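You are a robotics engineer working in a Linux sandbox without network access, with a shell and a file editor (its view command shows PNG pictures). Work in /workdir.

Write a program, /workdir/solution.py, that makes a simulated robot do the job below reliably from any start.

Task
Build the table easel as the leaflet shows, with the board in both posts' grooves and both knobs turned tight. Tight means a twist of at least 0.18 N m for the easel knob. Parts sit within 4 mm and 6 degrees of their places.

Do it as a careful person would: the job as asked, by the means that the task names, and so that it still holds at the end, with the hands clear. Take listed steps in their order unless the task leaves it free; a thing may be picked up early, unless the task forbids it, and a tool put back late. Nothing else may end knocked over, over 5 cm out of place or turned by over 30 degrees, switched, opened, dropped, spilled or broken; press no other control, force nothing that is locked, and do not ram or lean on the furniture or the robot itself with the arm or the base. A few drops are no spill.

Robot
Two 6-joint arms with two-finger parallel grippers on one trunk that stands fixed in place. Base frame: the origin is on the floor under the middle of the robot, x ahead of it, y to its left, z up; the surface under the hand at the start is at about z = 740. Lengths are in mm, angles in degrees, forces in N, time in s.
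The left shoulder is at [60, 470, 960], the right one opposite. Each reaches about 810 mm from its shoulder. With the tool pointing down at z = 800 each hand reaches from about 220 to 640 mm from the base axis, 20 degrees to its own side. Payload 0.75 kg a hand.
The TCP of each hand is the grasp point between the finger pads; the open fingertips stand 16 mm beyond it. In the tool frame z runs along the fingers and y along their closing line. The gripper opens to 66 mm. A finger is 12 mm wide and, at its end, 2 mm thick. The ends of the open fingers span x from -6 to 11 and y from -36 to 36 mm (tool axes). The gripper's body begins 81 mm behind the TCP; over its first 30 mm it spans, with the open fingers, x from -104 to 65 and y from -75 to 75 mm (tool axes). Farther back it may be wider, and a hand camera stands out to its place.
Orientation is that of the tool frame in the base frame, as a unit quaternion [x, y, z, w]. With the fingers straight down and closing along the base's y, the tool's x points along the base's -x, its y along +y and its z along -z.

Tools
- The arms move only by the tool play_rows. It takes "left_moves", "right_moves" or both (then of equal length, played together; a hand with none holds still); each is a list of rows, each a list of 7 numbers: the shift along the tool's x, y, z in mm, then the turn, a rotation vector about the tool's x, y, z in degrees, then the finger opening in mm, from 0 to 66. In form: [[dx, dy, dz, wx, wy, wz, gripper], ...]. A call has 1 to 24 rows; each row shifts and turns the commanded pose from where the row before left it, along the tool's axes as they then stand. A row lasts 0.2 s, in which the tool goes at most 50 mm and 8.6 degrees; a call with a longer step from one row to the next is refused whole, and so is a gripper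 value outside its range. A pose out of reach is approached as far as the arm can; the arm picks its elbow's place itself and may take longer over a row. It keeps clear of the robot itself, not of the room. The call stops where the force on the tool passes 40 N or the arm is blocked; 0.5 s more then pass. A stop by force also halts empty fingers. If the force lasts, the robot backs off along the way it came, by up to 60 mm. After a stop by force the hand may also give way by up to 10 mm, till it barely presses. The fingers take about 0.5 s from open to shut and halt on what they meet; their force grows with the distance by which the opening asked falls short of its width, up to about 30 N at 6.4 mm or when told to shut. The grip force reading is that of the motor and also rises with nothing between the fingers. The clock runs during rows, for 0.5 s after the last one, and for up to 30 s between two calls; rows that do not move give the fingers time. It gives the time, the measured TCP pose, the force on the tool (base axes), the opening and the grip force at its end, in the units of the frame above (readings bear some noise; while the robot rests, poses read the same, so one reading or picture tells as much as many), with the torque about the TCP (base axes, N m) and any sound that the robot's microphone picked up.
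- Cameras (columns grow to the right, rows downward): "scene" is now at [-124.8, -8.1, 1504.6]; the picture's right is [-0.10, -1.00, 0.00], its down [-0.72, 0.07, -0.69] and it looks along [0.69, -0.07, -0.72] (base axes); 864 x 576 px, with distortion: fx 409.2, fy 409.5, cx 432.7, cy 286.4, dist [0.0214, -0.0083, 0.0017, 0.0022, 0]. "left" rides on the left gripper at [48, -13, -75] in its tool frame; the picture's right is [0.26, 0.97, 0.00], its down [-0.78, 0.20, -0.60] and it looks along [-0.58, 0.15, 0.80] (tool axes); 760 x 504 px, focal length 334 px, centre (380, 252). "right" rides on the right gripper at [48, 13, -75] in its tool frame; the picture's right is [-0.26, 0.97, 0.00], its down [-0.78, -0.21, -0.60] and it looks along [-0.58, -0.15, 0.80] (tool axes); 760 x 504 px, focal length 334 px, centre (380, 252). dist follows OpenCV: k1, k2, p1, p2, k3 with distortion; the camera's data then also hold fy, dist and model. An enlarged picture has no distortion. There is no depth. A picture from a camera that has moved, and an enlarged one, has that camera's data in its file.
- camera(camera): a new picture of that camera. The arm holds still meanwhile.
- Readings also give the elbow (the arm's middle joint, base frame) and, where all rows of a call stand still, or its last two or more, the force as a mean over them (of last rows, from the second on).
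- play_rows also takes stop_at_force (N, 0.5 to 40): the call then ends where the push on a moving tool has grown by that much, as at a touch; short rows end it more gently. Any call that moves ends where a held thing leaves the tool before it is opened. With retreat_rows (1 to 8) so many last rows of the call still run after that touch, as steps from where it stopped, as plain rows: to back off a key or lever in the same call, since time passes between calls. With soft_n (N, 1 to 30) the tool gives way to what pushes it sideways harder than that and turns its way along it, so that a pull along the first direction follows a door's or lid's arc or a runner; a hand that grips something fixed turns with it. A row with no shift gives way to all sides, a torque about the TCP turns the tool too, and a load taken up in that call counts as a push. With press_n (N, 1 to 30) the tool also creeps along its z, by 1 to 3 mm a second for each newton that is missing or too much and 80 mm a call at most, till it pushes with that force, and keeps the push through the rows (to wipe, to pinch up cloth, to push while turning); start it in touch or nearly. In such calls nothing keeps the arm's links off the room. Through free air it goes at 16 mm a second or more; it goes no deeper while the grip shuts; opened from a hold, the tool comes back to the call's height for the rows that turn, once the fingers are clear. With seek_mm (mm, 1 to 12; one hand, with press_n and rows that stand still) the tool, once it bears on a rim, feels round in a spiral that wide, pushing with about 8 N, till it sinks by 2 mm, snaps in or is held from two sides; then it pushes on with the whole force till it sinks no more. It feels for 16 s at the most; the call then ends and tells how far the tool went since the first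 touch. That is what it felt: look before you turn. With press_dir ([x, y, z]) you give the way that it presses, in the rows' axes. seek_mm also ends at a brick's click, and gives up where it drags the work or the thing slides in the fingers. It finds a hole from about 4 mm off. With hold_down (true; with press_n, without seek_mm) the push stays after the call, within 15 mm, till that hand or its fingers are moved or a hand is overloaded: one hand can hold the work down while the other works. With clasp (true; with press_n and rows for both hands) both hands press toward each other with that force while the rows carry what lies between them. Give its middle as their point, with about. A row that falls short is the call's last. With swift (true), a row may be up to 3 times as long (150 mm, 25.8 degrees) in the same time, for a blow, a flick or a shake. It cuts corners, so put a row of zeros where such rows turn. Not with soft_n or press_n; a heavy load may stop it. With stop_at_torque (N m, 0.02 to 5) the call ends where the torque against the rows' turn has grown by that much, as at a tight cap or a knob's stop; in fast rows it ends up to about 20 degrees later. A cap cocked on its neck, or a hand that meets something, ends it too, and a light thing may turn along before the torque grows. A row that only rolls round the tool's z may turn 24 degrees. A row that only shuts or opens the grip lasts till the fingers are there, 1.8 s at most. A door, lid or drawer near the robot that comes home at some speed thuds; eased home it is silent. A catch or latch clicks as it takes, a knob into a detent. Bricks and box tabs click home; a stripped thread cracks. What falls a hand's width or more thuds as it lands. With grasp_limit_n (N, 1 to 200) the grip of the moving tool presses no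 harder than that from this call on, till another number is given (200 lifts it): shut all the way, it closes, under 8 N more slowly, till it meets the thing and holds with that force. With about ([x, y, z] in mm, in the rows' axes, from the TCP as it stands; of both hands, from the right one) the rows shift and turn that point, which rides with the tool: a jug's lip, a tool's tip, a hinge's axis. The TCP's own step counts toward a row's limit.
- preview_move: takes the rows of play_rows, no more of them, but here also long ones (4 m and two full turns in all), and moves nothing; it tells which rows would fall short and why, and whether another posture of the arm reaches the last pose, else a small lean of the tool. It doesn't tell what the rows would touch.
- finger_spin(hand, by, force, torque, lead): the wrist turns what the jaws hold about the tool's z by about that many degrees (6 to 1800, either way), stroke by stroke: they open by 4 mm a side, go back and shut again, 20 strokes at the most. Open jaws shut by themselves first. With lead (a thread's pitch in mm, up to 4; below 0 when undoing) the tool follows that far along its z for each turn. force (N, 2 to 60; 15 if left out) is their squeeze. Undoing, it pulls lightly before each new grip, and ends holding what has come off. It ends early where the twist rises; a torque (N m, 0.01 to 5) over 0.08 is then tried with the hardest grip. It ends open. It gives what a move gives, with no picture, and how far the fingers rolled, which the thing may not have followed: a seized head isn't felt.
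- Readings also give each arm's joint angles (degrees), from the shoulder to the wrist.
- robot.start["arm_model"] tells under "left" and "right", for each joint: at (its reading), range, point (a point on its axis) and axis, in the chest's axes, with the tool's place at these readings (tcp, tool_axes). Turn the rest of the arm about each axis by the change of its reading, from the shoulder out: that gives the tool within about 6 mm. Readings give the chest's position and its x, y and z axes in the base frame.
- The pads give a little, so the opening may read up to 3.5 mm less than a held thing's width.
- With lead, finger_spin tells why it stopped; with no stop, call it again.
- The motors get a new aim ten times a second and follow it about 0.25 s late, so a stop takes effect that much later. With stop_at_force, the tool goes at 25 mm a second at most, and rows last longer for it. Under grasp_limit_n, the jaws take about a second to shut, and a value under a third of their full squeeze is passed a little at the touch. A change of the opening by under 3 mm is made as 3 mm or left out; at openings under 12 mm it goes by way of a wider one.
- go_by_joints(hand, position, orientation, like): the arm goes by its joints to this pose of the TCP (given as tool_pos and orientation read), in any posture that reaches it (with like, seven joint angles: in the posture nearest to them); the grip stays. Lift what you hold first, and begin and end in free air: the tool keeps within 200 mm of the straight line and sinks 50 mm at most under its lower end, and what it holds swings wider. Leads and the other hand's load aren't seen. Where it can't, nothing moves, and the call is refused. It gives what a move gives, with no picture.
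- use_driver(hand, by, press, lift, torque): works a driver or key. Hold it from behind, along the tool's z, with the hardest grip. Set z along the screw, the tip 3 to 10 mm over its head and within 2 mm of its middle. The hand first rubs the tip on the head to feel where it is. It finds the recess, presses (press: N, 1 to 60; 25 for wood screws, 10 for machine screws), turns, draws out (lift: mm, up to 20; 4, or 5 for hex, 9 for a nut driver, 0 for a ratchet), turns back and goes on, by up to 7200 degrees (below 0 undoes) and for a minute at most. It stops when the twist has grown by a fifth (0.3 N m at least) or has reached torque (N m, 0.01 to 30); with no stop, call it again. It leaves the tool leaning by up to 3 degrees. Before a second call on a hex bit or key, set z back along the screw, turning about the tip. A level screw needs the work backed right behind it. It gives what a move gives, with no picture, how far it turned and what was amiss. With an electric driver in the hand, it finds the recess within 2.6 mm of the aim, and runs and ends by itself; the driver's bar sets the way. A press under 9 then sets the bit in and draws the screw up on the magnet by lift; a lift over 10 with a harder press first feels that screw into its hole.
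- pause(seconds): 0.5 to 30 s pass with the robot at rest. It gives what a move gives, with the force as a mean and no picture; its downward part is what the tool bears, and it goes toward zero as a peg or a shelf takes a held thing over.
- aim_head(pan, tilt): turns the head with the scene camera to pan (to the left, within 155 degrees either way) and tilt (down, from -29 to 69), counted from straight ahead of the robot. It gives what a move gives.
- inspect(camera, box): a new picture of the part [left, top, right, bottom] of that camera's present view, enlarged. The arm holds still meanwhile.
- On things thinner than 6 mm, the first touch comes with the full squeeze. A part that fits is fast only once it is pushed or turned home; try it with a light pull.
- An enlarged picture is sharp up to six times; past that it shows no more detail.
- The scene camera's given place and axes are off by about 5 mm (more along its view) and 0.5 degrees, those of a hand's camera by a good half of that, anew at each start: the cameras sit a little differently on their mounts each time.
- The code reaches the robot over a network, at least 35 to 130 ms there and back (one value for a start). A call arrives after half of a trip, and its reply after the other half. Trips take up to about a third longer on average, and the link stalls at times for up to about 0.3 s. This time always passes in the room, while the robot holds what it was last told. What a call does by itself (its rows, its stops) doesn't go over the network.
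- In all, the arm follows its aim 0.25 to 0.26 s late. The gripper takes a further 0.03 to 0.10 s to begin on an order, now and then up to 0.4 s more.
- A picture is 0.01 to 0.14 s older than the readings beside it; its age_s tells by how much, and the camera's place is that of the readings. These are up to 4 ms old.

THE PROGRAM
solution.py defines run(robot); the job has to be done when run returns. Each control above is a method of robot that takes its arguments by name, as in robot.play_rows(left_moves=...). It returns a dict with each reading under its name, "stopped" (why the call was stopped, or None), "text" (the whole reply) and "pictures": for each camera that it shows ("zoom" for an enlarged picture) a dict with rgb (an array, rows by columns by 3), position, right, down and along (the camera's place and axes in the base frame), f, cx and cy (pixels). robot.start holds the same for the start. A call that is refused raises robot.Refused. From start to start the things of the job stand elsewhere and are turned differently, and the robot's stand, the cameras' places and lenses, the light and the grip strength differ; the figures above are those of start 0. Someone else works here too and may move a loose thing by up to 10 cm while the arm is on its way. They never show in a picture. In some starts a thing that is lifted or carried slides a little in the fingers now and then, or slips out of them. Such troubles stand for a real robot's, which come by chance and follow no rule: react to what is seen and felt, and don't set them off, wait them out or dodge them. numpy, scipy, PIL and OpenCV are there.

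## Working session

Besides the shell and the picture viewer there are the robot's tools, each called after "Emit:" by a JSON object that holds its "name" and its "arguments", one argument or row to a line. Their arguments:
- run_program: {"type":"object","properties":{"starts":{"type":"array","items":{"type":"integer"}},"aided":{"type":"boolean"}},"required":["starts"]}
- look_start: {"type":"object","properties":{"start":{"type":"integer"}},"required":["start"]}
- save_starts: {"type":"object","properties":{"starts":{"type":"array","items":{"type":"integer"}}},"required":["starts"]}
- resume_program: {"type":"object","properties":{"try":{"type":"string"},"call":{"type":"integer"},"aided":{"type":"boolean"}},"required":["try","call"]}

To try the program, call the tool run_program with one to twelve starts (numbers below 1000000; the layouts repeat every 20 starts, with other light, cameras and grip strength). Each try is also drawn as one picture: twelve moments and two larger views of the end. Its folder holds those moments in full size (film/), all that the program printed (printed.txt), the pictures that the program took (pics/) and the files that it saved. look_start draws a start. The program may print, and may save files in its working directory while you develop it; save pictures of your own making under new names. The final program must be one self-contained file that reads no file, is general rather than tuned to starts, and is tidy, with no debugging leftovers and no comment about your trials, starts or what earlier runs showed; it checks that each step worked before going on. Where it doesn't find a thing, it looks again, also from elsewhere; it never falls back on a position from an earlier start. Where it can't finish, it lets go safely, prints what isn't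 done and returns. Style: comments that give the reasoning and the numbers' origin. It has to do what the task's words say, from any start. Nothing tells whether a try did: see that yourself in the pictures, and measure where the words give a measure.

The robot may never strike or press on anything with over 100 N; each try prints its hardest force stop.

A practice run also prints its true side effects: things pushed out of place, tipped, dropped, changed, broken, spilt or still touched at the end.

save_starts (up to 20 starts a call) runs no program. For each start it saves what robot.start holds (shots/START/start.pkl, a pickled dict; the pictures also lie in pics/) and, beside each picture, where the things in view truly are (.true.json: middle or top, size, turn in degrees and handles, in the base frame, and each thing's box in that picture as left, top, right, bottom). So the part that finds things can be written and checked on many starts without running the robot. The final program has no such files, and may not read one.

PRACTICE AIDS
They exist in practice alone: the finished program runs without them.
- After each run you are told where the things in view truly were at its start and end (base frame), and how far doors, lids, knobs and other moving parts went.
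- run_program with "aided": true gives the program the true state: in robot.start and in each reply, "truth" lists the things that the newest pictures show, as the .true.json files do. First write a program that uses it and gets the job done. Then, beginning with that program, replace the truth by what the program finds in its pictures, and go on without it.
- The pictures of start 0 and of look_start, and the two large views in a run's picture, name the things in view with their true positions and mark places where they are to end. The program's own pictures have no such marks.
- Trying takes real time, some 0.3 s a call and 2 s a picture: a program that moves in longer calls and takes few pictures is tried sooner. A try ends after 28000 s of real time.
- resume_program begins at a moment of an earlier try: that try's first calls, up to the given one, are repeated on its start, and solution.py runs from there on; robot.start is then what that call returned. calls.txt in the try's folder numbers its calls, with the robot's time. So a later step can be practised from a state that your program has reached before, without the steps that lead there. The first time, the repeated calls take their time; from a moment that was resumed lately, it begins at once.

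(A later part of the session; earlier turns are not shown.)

```bash
cd /workdir; cat src/90_job.py
```

```text
# ---------------------------------------------------------------------------
# The job, in the leaflet's order.
# ---------------------------------------------------------------------------

def stretch(x, y):
    """The mm by which a base lying across at this spot is too far off for elbows bent by 45 degrees:
    for the left hand with the board, or for either hand over the stud on its side."""
    ahead, aside, _ = shoulder(1)
    return max(0, np.hypot(x - ahead, aside - y) - 595, np.hypot(x - ahead, aside - POST_X + abs(y)) - 528)


class Uprights:
    """The base's frame, shifted and turned to where the two posts' tops put it. The posts have some play
    in their sockets, and board, rail and knobs have to meet them where they stand."""

    def __init__(self, goals):
        self.goals = goals

    def posts(self):
        return [goal.part for goal in self.goals if goal.part]

    @property
    def pose(self):
        left, right = (apply(goal.part.pose if goal.part else goal.poses()[0], (0, 0, POST_LENGTH)) for goal in self.goals)
        return frame(Z, right - left, (left + right) / 2) @ shift(0, 0, SOCKET_DEPTH - POST_LENGTH)


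class Builder:
    PONDERING = 240.0       # s for a plan; a plain one takes a few, but the ways with two stops are all but endless

    def __init__(self, robot):
        self.room = Room(robot)
        self.hands = Hands(self.room)
        self.planner = self.hands.planner
        self.goals, self.trouble, self.deadline, self.drags = [], None, None, 0
        self.bound_for, self.deliveries = None, 0       # of the part that was taken last

    @property
    def base(self):
        return self.room.base

    @property
    def carrier(self):
        return next((arm for arm in self.room.arms if arm.held), None)

    def prepare(self):
        room = self.room
        for arm in room.arms:
            room.fit_camera(arm)
            arm.jump(self.hands.home(arm))
        room.face_table()
        room.take_stock()
        if not room.all("base"):
            self.hands.look_around()
        if not room.all("base"):
            raise Trouble("the base isn't to be seen")
        for arm in room.arms:
            self.hands.calibrate(arm)
        if room.missing():
            self.hands.look_around()
        if len(room.all("tray")) < 2:
            raise Trouble("a tray isn't to be seen")
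        self.list_goals()

    def list_goals(self):
        """Of each pair the place that is harder to reach from the parts' tray comes first."""
        base, sides, flips = self.base, dict(left=-1, right=1), [a @ b for a in turns(Z, 2) for b in turns(X, 2)]
        forks = [Goal(f"{side} fork", "fork", base, shift(sides[side] * FORK_X, FORK_Y, -SOCKET_DEPTH) @ turn(Z, 90),
                      SOCKET_DEPTH, alike=turns(Z, 2)) for side in ("right", "left")]
        roll = Goal("paper roll", "roll", base, shift(0, FORK_Y, NOTCH_FLOOR + 5 - SOCKET_DEPTH) @ turn(Y, 90), 18,
                    [(0, 0, -FORK_X), (0, 0, FORK_X)], [a @ b for a in turns(Z, 12) for b in turns(X, 2)], forks)
        posts = [Goal(f"{side} post", "post", base, shift(s * POST_X, 0, -SOCKET_DEPTH) @ turn(Z, 90 + 90 * s),
                      SOCKET_DEPTH) for side, s in sides.items()]
        uprights, top = Uprights(posts), POST_LENGTH - SOCKET_DEPTH
        board = Goal("board", "board", uprights, shift(0, 0, BOARD_HEIGHT / 2), top,
                     [(s * BOARD_WIDTH / 2, 0, -BOARD_HEIGHT / 2) for s in (-1, 1)], flips, posts)
        rail = Goal("rail", "rail", uprights, shift(0, 0, top + RAIL_THICKNESS / 2), STUD_LENGTH,
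                    [(s * POST_X, 0, -RAIL_THICKNESS / 2) for s in (-1, 1)], flips, [*posts, board])
        knobs = [Goal(f"{side} knob", "knob", uprights, shift(s * POST_X, 0, top + RAIL_THICKNESS + THREAD_LENGTH),
                      STUD_LENGTH - RAIL_THICKNESS - THREAD_LENGTH, alike=turns(Z, 12), under=[rail])
                 for side, s in sides.items()]
        cups = [Goal(f"{side} cup", "cup", base, shift(sides[side] * CUP_X, CUP_Y, -SOCKET_DEPTH), SOCKET_DEPTH,
                     alike=turns(Z, 16)) for side in ("right", "left")]
        self.goals, self.rail = [*forks, roll, *posts, board, rail, *knobs, *cups], rail

    # -- the base

    def base_place(self):
        """Both studs are in reach of a hand from above only if the base lies across, near the table's edge, and as
        nearly before the robot as the trays allow with 8 mm to spare. Its front lines up with theirs. Where that
        leaves the arms stretched it comes up to 40 mm nearer, which is about how far the table's edge is before the trays."""
        x = self.room.area()[0][0] + 92
        rims = (apply(tray.pose, tray.shape.skin) for tray in self.room.all("tray"))
        right, left = sorted((rim[rim[:, 0] < max(x + 110, rim[:, 0].min() + 30), 1] for rim in rims), key=np.mean)
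        between, spare = (right.max() + left.min()) / 2, max(0, (left.min() - right.max()) / 2 - 138)
        y = np.clip(0, between - spare, between + spare)
        return shift(x - min(1.8 * stretch(x, y), 40), y, BASE_TOP) @ turn(Z, -90)

    def base_path(self):
        """The base is turned midway between the trays, by a quarter turn or so at a time, with its corners on the table.
        A drag ends within some 4 mm of its aim; the more it takes, the less is asked of it."""
        place = self.base_place()
        distance, angle = gap(place, self.base.pose)
        if distance < 22 and angle < 8 and stretch(*self.base.pose[:2, 3]) < stretch(*place[:2, 3]) + 4 + 2 * self.drags:
            return None
        marks = [self.base.pose]
        if angle > 25:
            now = heading(self.base.pose[:3, 0])
            rest = wrap(-90 - now)
            right, left = sorted((corners(tray)[:, 1] for tray in self.room.all("tray")), key=np.mean)
            pivot = shift(max(self.room.area()[0][0] + 140, 375), (right.max() + left.min()) / 2, BASE_TOP)
            marks += [pivot @ turn(Z, now), pivot @ turn(Z, now + (rest if angle < 110 else rest / 2))]
        if angle < 110:
            marks.append(place)
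        path = marks[:1]
        for a, b in zip(marks, marks[1:]):
            count = int(np.dot(gap(a, b), (1, 1.7)) / 16) + 1      # a recess goes 1.7 mm for each degree
            path += [blend(a, b, k / count) for k in range(1, count + 1)]
        return path

    # -- the parts

    def survey(self, afresh=False):
        """Clears the view, finds what has moved, and notes what has dropped into a place of its own accord."""
        self.hands.park(*self.room.arms)
        self.room.review()
        if afresh:
            self.room.recount()
        if self.room.missing():
            self.hands.look_around()
        for part in self.room.parts():
            if not part.seat and not self.room.holder(part):
                goal = next((goal for goal in self.goals
                             if goal.kind == part.name and not goal.part and goal.met_by(part, self.base)), None)
                if goal:
                    goal.seat(part, self.base)
                elif not part.bounds:
                    part.lay(flat=False)
        checkpoint(self)

    def sunk(self, part):
        """How deep a part is in one of the places for its kind, whichever way it is turned there."""
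        misses = [(goal, goal.miss(part.pose)) for goal in self.goals if goal.kind == part.name]
        return max([0] + [goal.depth - miss[:, 2].min() for goal, miss in misses if np.abs(miss[:, :2]).max() < 6])

    def rise(self, part):
        """How far a part has to be lifted to be free."""
        return max(30, self.sunk(part) + HOVER)

    def stations(self, goal):
        """Places on the easel where a part can be put to be taken anew, by the other hand or from another side."""
        if goal.kind == "post":
            return [Goal("socket", "post", self.base, goal.local @ spin, goal.depth) for spin in turns(Z, 4)[1:]]
        if goal.kind in ("fork", "cup"):
            return [other for other in self.goals if other.kind == goal.kind and other is not goal and not other.part]
        if goal.kind == "knob":
            top = goal.local[2, 3] - THREAD_LENGTH
            return [Goal("rail's top", "knob", goal.parent, shift(x, 0, top), 0, alike=turns(Z, 12), under=goal.under)
                    for x in (-70, -45, -20)]
        return []

    def routes(self, part, takings, stops, *further):
        """First legs of the ways that bring a part to one of the `stops`, and on to one of each `further` list."""
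        for stop in itertools.takewhile(lambda _: time.process_time() < self.deadline, stops):
            first = self.planner.transfer(part, takings, stop)
            if first and further:
                anew = self.planner.takings(part, first.end, max(30, stop.depth + HOVER), grasps(part.name, first.end))
                if rest := next(self.routes(part, anew, *further), None):
                    yield first._replace(cost=first.cost + rest.cost)
            elif first:
                yield first

    def plans(self, part, goal):
        """Lists of plans for a part, from the plain ones to the last resorts. One that has fallen may have to be laid
        down otherwise first, a round one perhaps on its side; and it may leave the fingers only 3 mm on either side.
        At the very last the hand gives up 3 mm of the margin that it keeps in taking it."""
        stations = self.stations(goal)
        for spare in (14, 6):
            takings = self.planner.takings(part, part.pose, self.rise(part), grasps(part.name, part.pose, spare))
            yield self.routes(part, takings, [goal])
            yield self.routes(part, takings, stations, [goal])
            roomy = [taking for taking in takings if taking.room() > TIGHT]
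            berths = self.planner.berths(part)
            yield self.routes(part, roomy, berths, [goal])
            stops = (self.planner.berths(part, True), berths) if goal.kind in ("cup", "knob") else (berths, stations)
            yield self.routes(part, roomy, *stops, [goal])
        takings = [taking._replace(room=lambda room=taking.room: room() + 3) for taking in takings]
        yield self.routes(part, takings, [goal])
        yield self.routes(part, takings, stations, [goal])

    def plan(self, goal):
        """The best plan that brings a part to the goal or nearer to it, with as few stops on the way as can be."""
        earlier = [other.part for other in self.goals[:self.goals.index(goal)]]
        plans, self.deadline = [], time.process_time() + self.PONDERING
        for rivals in zip(*[self.plans(part, goal) for part in self.room.all(goal.kind) if part not in earlier]):
            if plans := [plan for routes in rivals for plan in itertools.islice(routes, 3)]:
                break
        if not plans:
            raise Trouble(f"no hand can bring a {goal.kind} to its place")
        plan = min(plans, key=lambda plan: plan.cost)
        note("PLAN", goal.title, "->", plan.goal.title, round(plan.cost, 1), plan.arm.hand, plan.grasp.point, plan.start.round(), plan.arrival.round())
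        return plan

    def berth(self, arm):
        """Where a held part can be put down: where it came from if that is still free, else on a tray."""
        part, origin = arm.held, arm.origin
        others = placed(thing for thing in self.room.parts() if thing is not part)
        free = origin.parent is not FURNITURE or clearance([(part.shape, shift(0, 0, 4) @ origin.local)], others) > 0
        places = [origin] * bool(free) + self.planner.berths(part)
        return next((place for place in places if self.planner.delivery(arm, place)), None)

    def advance(self, goal, failures):
        """One step toward filling a place. After a failure, a part that is still in a hand is taken on to where
        it was bound. If it can't get there, or has failed to three times, it is put down to be taken anew."""
        if not self.carrier:
            if any(goal in other.under and other.part for other in self.goals) and not goal.part:
                raise Trouble("other parts are in its way")
            if goal.kind != "cup" and failures < 6 and (path := self.base_path()):
                self.drags += 1
                return self.hands.drag(self.base, path, self.base_place())
            if goal.part:
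                return self.hands.tighten(goal)
            plan = self.plan(goal)
            self.bound_for, self.deliveries = plan.goal, 0
            self.hands.pick(plan, self.rise(plan.part))
        arm = self.carrier
        self.deliveries += 1
        if self.deliveries > 3 or not self.planner.delivery(arm, self.bound_for):
            return self.put_away()
        self.hands.place(arm, self.bound_for)

    def put_away(self):
        """If no berth can be reached, the hand goes back as it came and puts the part down as it now holds it."""
        arm = self.carrier
        berth = self.berth(arm)
        self.bound_for = berth or arm.origin
        note("PLAN put down ->", berth and berth.title, "[]")
        if berth:
            return self.hands.place(arm, berth)
        self.hands.go(arm, arm.lifted)
        self.hands.set_down(arm)

    def lean(self):
        """The level shift that would bring the rail over the sockets, seen in one picture with the base."""
        rail = self.rail.part
        self.base.loosen((1, 1, 0), (0, 0, 0.5))
        for part in self.room.parts():
            if part.name in ("post", "board", "rail", "knob"):
                on_top = part.name in ("rail", "knob")
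                part.loosen(on_top * np.array([0.5, 2.5, 0]), (1, 0, 0.3))
        self.room.look([], [np.r_[corners(self.base), corners(rail)]], [self.base, rail])
        note("LEAN", rail.local[:3, 3], *[knob.local[:3, 3] for knob in self.room.all("knob")])
        return -rail.local[1, 3] * self.base.pose[:3, 1]

    def set_upright(self):
        """Tightening can leave the frame leaning in its sockets by as much as the task's 4 mm allow. From half of
        that on it is set upright, held by the rail so that the knobs aren't disturbed."""
        for _ in range(3):
            way, rail = self.lean(), self.rail.part
            across = [grasp for grasp in grasps("rail", rail.pose) if grasp.axis[1]]
            plan = np.linalg.norm(way) > 2 and self.planner.transfer(
                rail, self.planner.takings(rail, rail.pose, 0, across), Berth("rail", rail.pose))
            if not plan:
                break
            self.hands.shove(plan, way)
            self.hands.park(plan.arm)

    def recover(self):
        """Frees the hands after a step went wrong. A part that is still held is lifted clear.
        One that is gone may have dropped back to where it came from, or into its place."""
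        for arm in self.room.arms:
            part = arm.held
            arm.jump(arm.q)
            if part:
                arm.set_grip(0, GRIP_FORCE.get(part.name, 200))
            if part and arm.grasp.holds(arm.opening):
                arm.move(shift(0, 0, self.rise(part)) @ arm.tool.pose, free=False)
            elif part or arm.grip == 0:
                if part:
                    guesses = [part.pose, self.bound_for.resting(part.pose)]
                    part.pose = arm.origin.resting(part.pose)
                    arm.origin.seat(part, self.base)
                    part.guesses = [part.local @ inverse(part.pose) @ guess for guess in guesses]
                self.hands.open(arm)
                self.hands.back_off(arm)

    def attempt(self, step, *arguments):
        """Whatever goes wrong in a step, the hands still have to be freed and the outcome told."""
        try:
            step(*arguments)
            return True
        except Exception as trouble:
            note("TROUBLE", step.__name__, trouble, "" if isinstance(trouble, Trouble) else _tb.format_exc())
            self.trouble = trouble
            return False

    def work(self, step, *arguments):
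        worked = self.attempt(step, *arguments)
        if not worked:
            self.attempt(self.recover)
        self.attempt(self.survey)
        return worked

    def build(self):
        """Each place gets 14 steps, 8 of which may fail; after every third failure the loose parts are looked for afresh.
        The leaflet's order is binding, so the work ends at a place that stays empty."""
        if not any(self.attempt(self.prepare) for _ in range(3)):
            return print(f"Nothing is built: {self.trouble}.")
        steps, failures = Counter(), Counter()
        while (goal := next((goal for goal in self.goals if not goal.done), None)) and steps[goal] < 14 and failures[goal] < 8:
            steps[goal] += 1
            self.planner.whim = 2.0 * failures[goal]
            if not self.work(self.advance, goal, failures[goal]):
                failures[goal] += 1
                if failures[goal] % 3 == 0:
                    self.attempt(self.survey, True)
        cause = self.trouble
        if self.carrier:
            self.work(self.put_away)
        if self.carrier:
            self.work(self.hands.set_down, self.carrier)
        upright = not goal and any(self.work(self.set_upright) for _ in range(2))
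        undone = [goal.title + " (in place, not tight)" * bool(goal.part) for goal in self.goals if not goal.done]
        unseen = [goal.title for goal in self.goals if goal.part in self.room.unseen]
        print(f"Not done: {', '.join(undone)}. Last trouble: {cause}." if undone else "The easel is built.")
        if unseen:
            print(f"Put in place, but not made out at the last look: {', '.join(unseen)}.")
        if not undone and not upright:
            print("It isn't checked that the frame stands upright.")


def run(robot):
    Builder(robot).build()
```

```bash
cd /workdir; cat src/80_skills.py
```

```text
# ---------------------------------------------------------------------------
# Skills: taking a part, setting it into its place, and moving the base.
# ---------------------------------------------------------------------------

GRIP_FORCE = dict(roll=16, cup=9)      # paper and thin plastic; all else takes the full squeeze
PUSH_FORCE = dict(post=8, fork=8, rail=6, knob=4, board=4, roll=3, cup=3)
# The task asks for 0.18 N m. The rest covers the reading's noise and the share of friction that grows with the load;
# the pads would slip from about 0.35 N m on.
TIGHT_TWIST = 0.26


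class Hands:
    def __init__(self, room):
        self.room, self.planner = room, Planner(room)

    # -- through free air

    def go(self, arm, q, wary=False):
        """`wary`: makes sure before the last leg that the base, with all that stands in it, is still where it was."""
        *vias, last = self.planner.way(arm, q)
        for via in vias:
            arm.jump(via)
        if wary and not self.room.stands(self.room.base, [self.room.scene_view(corners(self.room.base))]):
            raise Trouble("the base has moved")
        arm.jump(last)

    def go_to(self, arm, tool, near):
        q = arm.posture(tool, near, 1.0)
        if q is None:
            raise Trouble(f"the {arm.hand} arm doesn't reach")
        self.go(arm, q, wary=True)

    def home(self, arm):
        """Beside the table's corner, clear of the other arm and of the scene camera's view."""
        return arm.postures(frame(-Z, -X, (250, 520 * arm.side, 1050)))[0]

    def follow(self, ways):
        for arm, way in ways:
            for q in way:
                arm.jump(q)

    def park(self, *arms):
        self.follow(self.planner.ways({arm: self.home(arm) for arm in arms if np.abs(arm.q - self.home(arm)).max() > 8}))

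    def calibrate(self, arm):
        """Looks at the things on the table with the wrist bent and rolled in several ways, from so high
        that the readings' errors do no harm; a nearly straight elbow isn't typical of the work, and is left out.
        Where a picture doesn't match, the head looks what has moved."""
        matched, (x, y, z) = 0, middle(self.room.base)
        target = np.array([min(x, 450), np.clip(y, -30, 30) + 120 * arm.side, z])       # near the base, in easy reach
        for tilt, swing, roll in ((0, 0, 0), (35, -50, 0), (35, 20, 60), (25, 70, -60)):
            rotation = turn(Z, -35 * arm.side + swing * arm.side) @ turn(Y, -tilt) @ frame(-Z, -X) @ turn(Z, roll)
            sight = (rotation @ arm.camera.local)[:3, 2]
            tool = shift(*target - 220 * unit(sight * (1, 1, 0)) * (1 + sight[2])) @ shift(0, 0, 210) @ rotation
            if found := [q for q in arm.postures(tool, 5) if q[2] > 32]:
                self.go(arm, min(found, key=strain))
                try:
                    self.room.look([arm])
                    matched += 1
                except Trouble:
                    note("   no match")
                    self.park(arm)
                    self.room.review()
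        self.park(arm)
        if matched < 2:
            raise Trouble(f"the {arm.hand} hand's pictures don't match the head's")

    def look_around(self):
        """What the head doesn't see may lie behind something. The hands' cameras look from above it all."""
        room = self.room
        for arm in room.arms:
            for x, y, swing in ((330, 90, -60), (480, 170, -50), (330, 330, 0), (520, 380, 0), (400, 560, 40)):
                found = arm.postures(shift(x, y * arm.side, 1080) @ turn(Z, swing * arm.side) @ turn(Y, -25) @ frame(-Z, -X), 5)
                if found and room.missing() and not arm.held:
                    self.go(arm, min(found, key=strain))
                    view = room.hand_view(arm)
                    room.complete(view, lambda points: view)
            self.park(arm)

    # -- taking

    def grip(self, plan):
        """Looks from the standoff and from halfway, since the part may have been moved, and closes on it."""
        arm, part, grasp = plan.arm, plan.part, plan.grasp
        arm.grasp = grasp
        arm.set_grip(grasp.opening)
        self.go_to(arm, grasp.approach(part.pose)[0], plan.start)
        part.loosen((2, 2, 0.5), (0.3, 0.3, 1.5))
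        for step in (1, 2):
            self.verify(arm, part, step == 1)
            tools = grasp.approach(part.pose)
            arm.move(tools[step], pace=4, free=step == 1)
        if isinstance(grasp, Scoop):
            arm.move(*grasp.deepening(part.pose), pace=2, free=False)
        else:
            arm.settle(tools[2], [PINCH], 1.3, 2)
        note("at grasp", difference(arm.tool.pose, tools[2]))
        self.close(arm, grasp, part)

    def verify(self, arm, part, twins=True):
        """Looks at a part from close by. A plan no longer holds if it has left its bounds or is the wrong way round."""
        views = self.room.look([arm], [corners(part)], [part])
        if twins and self.room.turned_over(part, views, 20) or not part.bounds:
            raise Trouble(f"the {part.name} lies otherwise than was thought")

    def pick(self, plan, rise):
        arm, part, grasp = plan.arm, plan.part, plan.grasp
        self.grip(plan)
        lay = part.pose
        if isinstance(grasp, Scoop):
            part.pose = arm.tool.pose @ inverse(grasp.local)
        arm.origin = part.seat or Berth(part.name, part.pose, lay)
        part.attach(arm.tool)
        part.allow((0.4, 0.3, 0.4), (0.5, 0.5, 0.5), grasp.point)
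        part.guesses, arm.held = [], part
        above = shift(0, 0, rise + grasp.extra_rise) @ arm.tool.pose
        arm.lifted = arm.posture(above, arm.q)
        arm.move(above, free=False)
        self.check_hold(arm, [corners(part)], 1.5)
        note("lifted", arm.opening, difference(part.local, inverse(grasp.local), grasp.point))

    def close(self, arm, grasp, part):
        arm.set_grip(0, GRIP_FORCE.get(part.name, 200))
        note("closed", arm.opening, grasp.width)
        if not grasp.fits(arm.opening):
            raise Trouble(f"the fingers didn't close on the {part.name}")

    def check_hold(self, arm, spots, slide, *wanted):
        """Looks how the part lies in the fingers. They keep it centred and square between them,
        but along the pads it may have slid by some `slide` mm, and swung."""
        part, grasp = arm.held, arm.grasp
        if not grasp.holds(arm.opening):
            raise Trouble(f"the {part.name} has left the fingers")
        point, axis = apply(part.local, grasp.point), part.local[:3, :3] @ grasp.axis
        part.local = shift(0, -point[1]) @ turn(np.cross(axis, Y), angle_between(axis, Y), point) @ part.local
        # A knob is held by its middle, so it doesn't swing; and its squat outline would tell a swing poorly.
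        part.loosen(slide * np.array([1, 0.3, 1]), slide * np.array([0.2, 0.2, 1] if part.name == "knob" else [0.4, 2, 0.2]))
        self.room.look([arm], spots, [part, *wanted])

    # -- setting in

    def place(self, arm, goal):
        self.carry(arm, goal)
        self.enter(arm, goal)
        self.slide_home(arm, goal)
        self.let_go(arm, goal)

    def carry(self, arm, goal):
        """To above the goal."""
        plan = self.planner.delivery(arm, goal)
        if not plan:
            raise Trouble(f"the {arm.hand} hand can't bring the {arm.held.name} there as it holds it")
        self.go_to(arm, goal.over(plan.end @ arm.grasp.local), plan.arrival)

    def tool_for(self, arm, goal, height):
        """The tool's pose that holds the part so high over its place."""
        return shift(0, 0, height) @ goal.nearest(arm.held.pose) @ inverse(arm.held.local)

    def tips(self, arm, goal):
        """The held part's tips in the tool's axes."""
        return apply(inverse(arm.tool.pose), goal.tips_of(arm.held.pose))

    def watch(self, arm, goal, slide, aiming=True):
        """Looks at the part and its place. What it goes into has to be in sight only while `aiming`."""
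        spot = np.r_[goal.tips_of(arm.held.pose), goal.marks() + goal.depth * Z]
        self.check_hold(arm, [spot], slide, *goal.supports() * aiming)
        note("   seen", goal.miss(arm.held.pose).ravel(), difference(arm.held.pose, goal.nearest(arm.held.pose))[3:])

    def height(self, arm, goal):
        return goal.miss(arm.held.pose)[:, 2].max()

    def go_over(self, arm, goal, height, free=False):
        arm.move(self.tool_for(arm, goal, height), point=self.tips(arm, goal).mean(0), pace=4, free=free)

    def press(self, arm, goal, shake):
        arm.press(self.tips(arm, goal).mean(0), np.linspace(0, PUSH_FORCE[goal.kind], 20 if shake else 10), shake)
        note("   pressed", goal.miss(arm.held.pose).ravel())

    def lean_in(self, arm, goal, signs, tilt):
        tools, corner = self.planner.leaning(arm, goal, signs, tilt)
        arm.move(tools[0], point=corner, pace=5)
        self.watch(arm, goal, 0.5)
        tools, corner = self.planner.leaning(arm, goal, signs, tilt)
        arm.settle(tools[1], [corner], 1.2, 3)
        note("   leaning", goal.nearest(arm.held.pose)[:2, :3] @ signs, tilt, apply(arm.tool.pose, corner) - apply(tools[1], corner))
        arm.move(*tools[2:], point=corner, pace=2, free=False)

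    def drop_in(self, arm, goal, aside):
        """Lines the tips up just over the rim and lowers them."""
        self.go_over(arm, goal, goal.depth + 6, True)
        self.watch(arm, goal, 0.5)
        tips = self.tips(arm, goal)
        arm.settle(shift(*aside) @ self.tool_for(arm, goal, goal.depth + 2.5), tips, 0.65, 6)
        note("   settled", goal.miss(arm.held.pose).ravel())
        if goal.depth:
            arm.nudge(shift(*aside) @ self.tool_for(arm, goal, goal.depth - 3), tips, free=False)

    def cramped(self, arm, goal):
        """Each push swings the part a little in the fingers, so that the hand has to lean further to hold it upright.
        It gives up its margin and the 5 mm that the part wins back as its place straightens it, but no more."""
        obstacles = self.planner.obstacles(arm, [arm.held])
        return goal.depth and self.planner.room_for(arm, arm.q, [self.tool_for(arm, goal, 0)], arm.opening, obstacles) < -9

    def enter(self, arm, goal):
        """Gets the part started in its place. The arm is too soft to slide it about on the rim,
        so where it lands there it is lifted and lined up anew, in one way or the other by turns."""
        self.watch(arm, goal, 1.5)
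        self.carry_on(arm, goal)
        for attempt in range(10):
            if self.cramped(arm, goal):
                break
            if attempt % 3 < 2 and (leanings := self.planner.leanings(arm, goal)):
                self.lean_in(arm, goal, *leanings[attempt // 2 % len(leanings)])
            else:       # from the fourth try on the aim wanders, in case the pictures mislead
                self.drop_in(arm, goal, turn(Z, 137 * attempt)[:3, 0] * 0.25 * max(0, attempt - 2))
            note("   pushed", attempt, goal.miss(arm.held.pose).ravel())
            if not goal.depth or self.started(arm, goal):
                return
            arm.move(shift(0, 0, goal.depth + 9 - goal.miss(arm.held.pose)[:, 2].min()) @ arm.tool.pose, pace=4, free=False)
            self.watch(arm, goal, 1)
        raise Trouble(f"the {arm.held.name} doesn't go in")

    def started(self, arm, goal):
        """Whether the part is past the rim. Halfway down a chamfer it is held up only by the joints' friction,
        so from there it is urged on toward the middle."""
        for urge in (True, True, False):
            if goal.depth - 5 < self.height(arm, goal) < goal.depth + 1.5:
                self.press(arm, goal, 0)
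            if self.height(arm, goal) > goal.depth - 1.2:
                break
            self.watch(arm, goal, 0.7)
            height, aside = self.height(arm, goal), np.abs(goal.miss(arm.held.pose)[:, :2]).max()
            if height < goal.depth - goal.bite and aside < 3:
                return True
            if not urge or height > goal.depth - 1.2 or aside > 4:
                break
            arm.nudge(self.tool_for(arm, goal, goal.depth - 8), self.tips(arm, goal), free=False)
            note("   urged", goal.miss(arm.held.pose).ravel())
        return False

    def carry_on(self, arm, goal):
        """If the part has swung in the fingers on its way, the hand needs other room than was planned."""
        distance, angle = gap(goal.over(self.tool_for(arm, goal, 0)), arm.tool.pose)
        if distance > 12 or angle > 4:
            self.carry(arm, goal)
            self.watch(arm, goal, 1)
        if goal.kind == "board":
            arm.settle(shift(0, 0, -4) @ goal.over(self.tool_for(arm, goal, 0)), self.tips(arm, goal), 1.2, 4)

    def slide_home(self, arm, goal):
        """In short pushes, so that a jam builds up little force: the arm gives a mm for each 0.75 N.
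        What sticks is pressed and shaken. If it still sticks it may be let go, but only if it will stand."""
        stalls = 0
        while stalls < 4 and (height := self.height(arm, goal)) > 1.2 + 0.4 * stalls and not self.cramped(arm, goal):
            if stalls % 2:
                self.press(arm, goal, stalls)
            else:
                self.go_over(arm, goal, max(height - 22, 0) - 3)
                note("   slid", goal.miss(arm.held.pose).ravel())
            if height - self.height(arm, goal) < 2:
                stalls += 1
                self.watch(arm, goal, 1, aiming=False)
            elif goal.depth > 50:
                stalls = 0
                self.watch(arm, goal, 0.7, aiming=False)
        if goal.depth and self.height(arm, goal) > min(goal.depth - goal.bite, 30):
            raise Trouble(f"the {arm.held.name} doesn't go home")

    def open(self, arm):
        arm.relax()
        arm.set_grip(arm.grasp.opening)
        arm.held = None

    def back_off(self, arm):
        arm.move(self.planner.retreat(arm, arm.grasp.standoff), pace=5, free=False)

    def let_go(self, arm, goal):
        """The part should drop the rest of the way into its place, but may stay as it was held."""
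        part, held = arm.held, arm.held.pose
        self.open(arm)
        part.pose = goal.resting(held)
        goal.seat(part, self.room.base)
        goal.turns = 0.0
        part.guesses = [part.local @ inverse(part.pose) @ held]
        part.loosen(0.8, 1.2)
        self.back_off(arm)
        self.verify(arm, part)
        part.guesses = []
        note("END", part.name, goal.miss(part.pose).ravel(), difference(part.pose, goal.nearest(part.pose))[3:])

    def set_down(self, arm):
        """Straight down till part or hand is about to touch, or the part is as low as it lay, and let go there."""
        part, tools = arm.held, [arm.tool.pose]
        obstacles = self.planner.obstacles(arm, [part])
        lowest = apply(arm.origin.poses()[0], part.shape.corners)[:, 2].min()
        for drop in np.arange(2, corners(part)[:, 2].min() - lowest, 2):
            lower = shift(0, 0, -drop) @ tools[0]
            movers = hand_at(arm, lower, arm.grasp.opening) + [(part.shape, lower @ part.local)]
            if not arm.trace([lower], arm.q) or clearance(movers, obstacles, 2) < 0:
                break
            tools.append(lower)
        arm.move(tools[-1], free=False)
        self.let_go(arm, arm.origin)

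    # -- screwing

    def tighten(self, goal):
        """Screws a knob down stroke by stroke. Turned blindly, it would seat faster than the arm can stop, so
        the last of the thread, by the count of turns or by the pictures, goes in short steps, after each of which
        the twist is read. It counts as tight when, down on the rail, it has borne the full twist in two separate grips."""
        knob = goal.part
        arm, q = self.planner.spinning(knob)
        arm.grasp = Grasp((0, 0, KNOB_GRIP), Y, -Z, 33, spare=21)
        arm.set_grip(arm.grasp.opening)
        self.go(arm, q, wary=True)
        self.centre(arm, goal, 2)
        frictions, borne = [], 0
        for stroke in range(16):
            self.close(arm, arm.grasp, knob)
            height, wound = THREAD_LENGTH + goal.miss(knob.pose)[0, 2], arm.q[5]
            blind = 0 if borne else 360 * min(height, THREAD_LENGTH - 0.4 - goal.turns)
            twist = self.stroke(arm, blind, np.median(frictions or [0.08]), borne)
            goal.turns += (arm.q[5] - wound) / 360
            note("   spun", stroke, round(height, 1), round(twist, 2), round(arm.q[5]), arm.opening, round(goal.turns, 2))
            self.open(arm)
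            borne = borne + 1 if twist > TIGHT_TWIST else 0
            if borne == 2:
                break
            if arm.q[5] > 0:
                frictions.append(-arm.roll(-STROKE - arm.q[5]))
            self.centre(arm, goal, 0.7)
        arm.move(shift(0, 0, SPIN_STANDOFF) @ arm.tool.pose, free=False)
        self.room.look([arm], [corners(knob)], [knob])
        height = THREAD_LENGTH + goal.miss(knob.pose)[0, 2]
        note("TIGHT", borne, round(height, 1), round(goal.turns, 2), np.round(frictions, 2))
        if borne < 2 or height > 2.5:
            raise Trouble("the knob isn't tight on the rail")
        goal.tight = True

    def centre(self, arm, goal, doubt):
        """Looks at a knob and brings the open fingers round it."""
        knob = goal.part
        knob.loosen((doubt, doubt, 1), (0.3, 0.3, 15))
        self.room.look([arm], [corners(knob)], [knob])
        tool = spin_pose(knob, arm.tool.pose[:3, 0])
        if gap(tool, arm.tool.pose)[0] > 10:
            arm.move(tool, pace=4)
            return self.centre(arm, goal, 0.7) if doubt > 1 else None
        arm.settle(tool, [PINCH], 1.0, 3)

    def stroke(self, arm, blind, friction, gently):
        """Rolls on till the wrist's travel ends, the twist is enough, or the knob starts to leave the pads,
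        which then close further. The twist grows by about 0.02 N m a degree once the knob has seated."""
        twist, width = 0.0, arm.opening
        while arm.q[5] < STROKE - 3 and twist <= TIGHT_TWIST and arm.opening > width - 0.8:
            step = 2.5 if gently or twist > 0.12 else max(blind, 12)
            step = min(step, STROKE - arm.q[5])
            twist, blind = arm.roll(step, PUSH_FORCE["knob"] - 1) - friction, blind - step
            note("      rolled", round(step, 1), round(twist, 2), arm.opening)
            gently = gently and twist > 0.03
        return twist

    def shove(self, plan, way):
        """Grips a part in its place and moves it a few mm. Each try leads by 3 mm more, which is about 0.6 N."""
        arm = plan.arm
        self.grip(plan)
        target = shift(*way) @ arm.tool.pose
        for lead in range(0, 16, 3):
            if difference(target, arm.tool.pose, PINCH)[:3] @ unit(way) > 0.7:
                arm.move(shift(*lead * unit(way)) @ target, pace=2, free=False)
                note("   shoved", lead, difference(target, arm.tool.pose, PINCH)[:3])
        self.open(arm)
        self.back_off(arm)

    # -- moving the base

    def plan_drag(self, base, path, place):
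        """As much of a path as both hands can follow with one grasp, their holds, and their ways there.
        If that is next to nothing, one hand tows the base up to 45 mm toward its place, where it is in better reach."""
        way, distance, shortest = unit(place[:3, 3] - base.pose[:3, 3]), gap(place, base.pose)[0], min(len(path), 3)
        towed = [shift(*step * way) @ base.pose for step in np.linspace(0, min(distance, 45), 4 * (distance > 15))]
        for planner, path in ((self.planner.drag, path), (self.planner.tow, towed)):
            while len(path) >= shortest:
                if holds := planner(base, path):
                    with contextlib.suppress(Trouble):
                        return path, holds, self.planner.ways({hold.arm: hold.postures[0] for hold in holds})
                path = path[:len(path) // 2] if holds else path[:-2]
        raise Trouble("the hands can't reach the base")

    def drag(self, base, path, place):
        """Slides the base along a path, held at its ends."""
        path, holds, ways = self.plan_drag(base, path, place)
        arms = [hold.arm for hold in holds]
        for hold in holds:
            hold.arm.grasp = hold.wall
            hold.arm.set_grip(hold.wall.opening)
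        self.follow(ways)
        base.loosen((2, 2, 0), (0, 0, 1))
        self.room.look(arms, [corners(base)], [base])
        if gap(base.pose, path[0])[0] > 6:
            raise Trouble("the base has moved")
        for hold in holds:
            hold.arm.move(base.pose @ inverse(path[0]) @ hold.tools[1], pace=5, free=False)
        try:
            for arm in arms:
                self.close(arm, arm.grasp, base)
            self.pull(base, path, holds)
        finally:
            for arm in arms:
                self.open(arm)
            for arm in arms:
                arm.move(arm.tool.pose @ shift(0, 0, -STANDOFF), free=False)
            base.loosen((3, 3, 0), (0, 0, 2))
        self.room.look(arms, [corners(base)], [base])
        note("base", base.pose[:2, 3], heading(base.pose[:3, 0]), "wanted", path[-1][:2, 3], heading(path[-1][:3, 0]))

    def pull(self, base, path, holds):
        """The soft joints trail under the base's friction, so each hand adds a level force that grows with
        what the base trailed, up to 8 N, and takes 1.5 N of its weight. The base is taken to follow the pads."""
        arms = [hold.arm for hold in holds]

        def pads():
            return np.array([apply(arm.tool.pose, PINCH + side * arm.grasp.width / 2 * Y) for arm in arms for side in (-1, 1)])

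        held, forces = apply(inverse(base.pose), pads()), np.zeros((len(arms), 3))
        middles = (held[::2] + held[1::2]) / 2
        for k in [*range(1, len(path)), len(path) - 1]:
            spots, moves = apply(path[k], middles), {}
            for arm, hold, spot, force in zip(arms, holds, spots, forces):
                q = arm.posture(pose(hold.tools[k + 1][:3, :3], spot) @ shift(*-PINCH), arm.q)
                if q is None:
                    raise Trouble(f"the {arm.hand} hand can't follow the base")
                aim = arm.aim_for(q, q - arm.q) + arm.lead(q, force + 1.5 * Z)
                moves[arm.hand + "_moves"] = arm.rows(np.linspace(arm.aim, aim, 7)[1:])
            reply = self.room.robot.play_rows(**moves)
            for arm in arms:
                arm.read(reply)
                arm.aim = None if reply["stopped"] else arm.aim
            if not all(arm.grasp.holds(arm.opening) for arm in arms):
                return
            before, now = ((points - points.mean(0)) @ (1, 1j, 0) for points in (held, pads()))
            swung = turn(Z, np.angle(np.vdot(before, now), deg=True))
            base.pose = shift(*(pads().mean(0) - apply(swung, held.mean(0)))[:2], BASE_TOP) @ swung
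            forces = 0.9 * forces + 0.2 * (spots - apply(base.pose, middles))
            forces /= np.maximum(1, np.linalg.norm(forces, axis=1, keepdims=True) / 8)
            note("   dragged", k, (apply(base.pose, middles) - spots).ravel().round(), forces[:, :2].ravel().round(1), *[np.round(reply[a.hand + "_wrist_force"]) for a in arms], *[a.opening for a in arms])
            if reply["stopped"]:
                return
```

```bash
cd /workdir; cat dev/t64.py; cat dev/logger.py; ps aux | grep "dev/t" | head
```

```text
"""dry run of the whole plan on saved layouts (N) and on shuffled ones (rN)"""
s=open('/workdir/dev/t13.py').read(); exec(s[:s.index('def dry')])
note=lambda *a:None
def layout(tag):
    if tag[0]!='r':
        i=int(tag); B=mock(i)
        for j in range(i+200,i+260,20):
            if B.room.missing() and os.path.exists(f'/workdir/shots/{j}'): B=mock(j)
        if 'tray' in B.room.missing():
            t=B.room.all('tray')[0]; T=[x for x in B.room.all('rail')][0]
            B.room.things.append(Body('tray',SHAPES['tray'],shift(t.pose[0,3],t.pose[1,3]-620*np.sign(t.pose[1,3]),t.pose[2,3])))
        return B
    rng=np.random.default_rng(int(tag[1:]))
    while True:
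        B=mock(int(rng.integers(20)))
        if not B.room.missing(): break
    R=B.room; trays=sorted(R.all('tray'),key=lambda t:t.pose[1,3]); x=rng.uniform(395,510); mid=rng.choice([rng.uniform(-110,110),rng.choice([-1,1])*rng.uniform(70,115)]); half=rng.uniform(300,330)
    groups=[[t for t in R.things if t is tr or t.name not in('tray','base') and covers(tr,middle(t))] for tr in trays]
    for tr,g,s in zip(trays,groups,(-1,1)):
        m=shift(x+rng.uniform(-10,15),mid+s*half,tr.pose[2,3])@turn(Z,rng.uniform(-7,8))@inverse(tr.pose)
        for t in g: t.pose=m@t.pose
    R.base.pose=shift(x+rng.uniform(-55,15),mid+rng.uniform(-20,20),BASE_TOP)@turn(Z,rng.choice([-90,0,180,90])+rng.uniform(-12,12))
    for a in R.arms: a.errors[:15]=rng.normal(0,1,15)*np.r_[.5,.3,.3,2.4,1.5,3,8,5,2,.2,.3,.2,.3,.3,.3]; a.q=B.hands.home(a); a.update_bodies()
    return B
def put(a,q,opening=None):
    a.q=q; a.update_bodies()
    if opening is not None: a.opening=opening
    for f,s in zip(a.fingers,(-1,1)): f.local=shift(0,s*a.opening/2)
def dry(tag):
    B=layout(tag); room=B.room; P=B.planner; H=B.hands; out=[]; t0=time.process_time(); rng=np.random.default_rng(len(tag)+int(tag.lstrip('r')))
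    if room.missing(): return print(tag,'missing',room.missing())
    for t in room.parts(): t.lay()
    out.append('base %s %d'%(B.base.pose[:2,3].round(),heading(B.base.pose[:3,0])))
    for leg in range(6):
        if not (path:=B.base_path()): break
        try: path=H.plan_drag(B.base,path,B.base_place())[0]
        except Trouble as e: out.append('FAILDRAG'); break
        B.base.pose=shift(*rng.normal(0,3,2))@path[-1]@turn(Z,rng.normal(0,1))
    out.append('-%d-> %s'%(leg,B.base.pose[:2,3].round()))
    for g in B.goals:
        fails=0; legs=[]
        while not g.part:
            t=time.process_time(); P.whim=2*fails
            try:
                if fails>3 or len(legs)>6: raise Trouble('')
                p=B.plan(g)
            except Trouble as e:
                legs.append('FAIL'); part=[x for x in room.all(g.kind) if all(x is not o.part for o in B.goals[:B.goals.index(g)])][0]; part.pose=g.poses()[0]; g.seat(part,B.base); break
            a=p.arm; was=(p.part.parent,p.part.local); n=0
            try:
                put(a,a.q,p.grasp.opening); P.way(a,p.start); n=1
                tools=p.grasp.approach(p.part.pose); tools.append(shift(0,0,B.rise(p.part)+p.grasp.extra_rise)@tools[-1]); put(a,a.trace(tools,p.start)[-1],p.grasp.width)
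                p.part.attach(a.tool); p.part.local=inverse(p.grasp.local); a.held=p.part
                P.way(a,p.arrival); n=2; a.held=None; p.part.parent=None; p.part.local=p.end; was=(None,p.end)
                put(a,a.trace(P.setting(p.goal,p.grasp,p.end@p.grasp.local),p.arrival)[-1],p.grasp.opening)
                P.way(a,H.home(a))
            except Trouble as e: legs.append('NOWAY%d'%n); fails+=1
            a.held=None; p.part.parent,p.part.local=was; put(a,H.home(a))
            if n==2:
                p.goal.seat(p.part,B.base); dt=time.process_time()-t
                legs.append(a.hand[0]+'%d'%p.cost+('' if p.goal is g else '>'+p.goal.title[:4])+('(%ds)'%dt if dt>40 else ''))
        if g.kind=='knob':
            try:
                a,q=P.spinning(g.part); put(a,a.q,54); P.way(a,q); legs.append('s%s%d'%(a.hand[0],q[2])); put(a,q); P.way(a,H.home(a))
            except Trouble as e: legs.append('FAILSPIN')
            for a in room.arms: put(a,H.home(a))
        out.append(g.kind[:2]+':'+','.join(legs))
    rail=B.rail.part; across=[x for x in grasps('rail',rail.pose) if x.axis[1]]
    out.append('shove' if P.transfer(rail,P.takings(rail,rail.pose,0,across),Berth('rail',rail.pose)) else 'NOSHOVE')
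    print(tag,*out,'%ds'%(time.process_time()-t0),flush=True)
if __name__=='__main__':
  for tag in sys.argv[1:]: dry(tag)

# ---- development only: record every call ----
import pickle as _pk, sys as _sys, time as _tm, base64 as _b64, traceback as _tb
np.set_printoptions(precision=2,suppress=True,linewidth=220,legacy='1.25')
class _Rec:
    def __init__(s,robot):
        s._r=robot; s.Refused=robot.Refused; s.start=robot.start; s._f=open('log.pkl','wb'); s.n=_N0; s._put('start',{},robot.start)
    def _put(s,n,k,r):
        if isinstance(r,dict): r={**r,'pictures':{c:{a:b for a,b in p.items() if a!='rgb'} for c,p in r.get('pictures',{}).items()}}
        _pk.dump((n,k,r),s._f); s._f.flush()
    def __getattr__(s,n):
        def call(**k):
            s.n+=1
            try: r=getattr(s._r,n)(**k)
            except s.Refused as e:
                s.n-=1; note('REFUSED',n,str(e)[:200]); raise
            s._put(n,k,r)
            if r.get('stopped'): note('STOPPED',n,r['stopped'])
            if 'sound' in r and r['sound']: note('SOUND',r['sound'])
            return r
        return call
_vi=View.__init__; _fi=Fit.__init__
def _v(s,picture,carrier,offset=np.eye(4),balance=(1,1,1)):
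    _vi(s,picture,carrier,offset,balance); s._d=(int(np.asarray(picture['rgb'])[::8,::8].sum()),{a:b for a,b in picture.items() if a!='rgb'},offset,balance)
def _f(s,views,subjects,free,others=()):
    s._d=(list(views),list(subjects),list(others),[b.doubt for b in free]); _fi(s,views,subjects,free,others)
View.__init__=_v; Fit.__init__=_f; _ff=None
def trace_fit(fit,tag=''):
    global _ff
    _ff=_ff or open('fits.pkl','wb'); views,subjects,others,doubts=fit._d
    B=list(dict.fromkeys(x for b in subjects+others+fit.free+[v.carrier for v in views] for x in b.lineage())); ix=lambda l:[B.index(b) for b in l]
    _pk.dump(dict(n=_rec.n,tag=tag,views=[(*v._d,B.index(v.carrier)) for v in views],subjects=ix(subjects),others=ix(others),free=ix(fit.free),doubts=doubts,starts=fit.starts,
        bodies=[(b.name,float(b.shape.middle[1] if b.name=='finger' else -b.shape.solids[3].middle[1]) if b.name in('finger','tool') else 0,b.local,B.index(b.parent) if b.parent else None,b.pivot) for b in B],bounds=[b.bounds for b in B]),_ff); _ff.flush()
    note('      fit',tag,' '.join('%s %.2f'%(b.name,fit.firmness(b)) for b in dict.fromkeys(t.body for t in fit.traces) if fit.lengths([b])[1]>20 and fit.firmness(b)<0.65),'|',*[fit.moved(b) for b in fit.free if b.name in('tool','head')],'|',*['%.2f'%fit.support([b for b in subjects if b.name!='finger' and not(b.parent and b.parent.name=='tool')],[v]) for v in views[:3]])
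def checkpoint(B):
    R=B.room; T=R.things; ix=lambda t:T.index(t) if t in T else None
    d=dict(n=_rec.n,things=[(t.name,t.local if t.parent in T else t.pose,ix(t.parent),t.play,t.pivot) for t in T],bounds=[t.bounds for t in T],tight=[g.tight for g in B.goals],head=R.head.local,goals=[ix(g.part) for g in B.goals],
           arms=[{k:getattr(a,k) for k in('errors','covariance','trails','balance','grip','aim','q')}|dict(cam=a.camera.local) for a in R.arms])
    _pk.dump(d,open('ck%03d.pkl'%_rec.n,'wb')); note('CHECKPOINT')
def restore(robot):
    B=Builder(robot); R=B.room; d=_pk.loads(_b64.b64decode(_CK)); R.head.local=d['head']
    for a,s in zip(R.arms,d['arms']):
        a.camera.local=s.pop('cam'); a.__dict__.update(s); a.update_bodies()
    R.things=[Body(n,SHAPES[n],l) for n,l,*_ in d['things']]
    for t,(n,l,p,play,pivot) in zip(R.things,d['things']): t.parent=None if p is None else R.things[p]; t.play=t.doubt=play; t.pivot=pivot
    R.face_table(); B.list_goals()
    for t in R.things:
        if not t.parent: t.lay()
    for g,k,tight in zip(B.goals,d['goals'],d['tight']):
        if k is not None: g.seat(R.things[k],B.base); g.tight=tight
    return B
_run=run
def run(robot):
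    global _out,_rec,note
    _rec=_Rec(robot); _out=open('notes.txt','w'); t0=_tm.time()
    def note(*a): print('[%d]'%_rec.n,*a,file=_out,flush=True)
    try:
        if 'experiment' in globals(): experiment(restore(_rec) if _CK else Builder(_rec))
        elif _CK: B=restore(_rec); B.prepare=lambda: None; B.build()
        else: _run(_rec)
    except Exception as e:
        note(_tb.format_exc()); print('CRASH',repr(e)[:200])
    finally: print('calls %d wall %.0f s'%(_rec.n,_tm.time()-t0))
agent    15116  0.0  0.0   4320  2672 ?        S    01:49   0:00 grep dev/t
```

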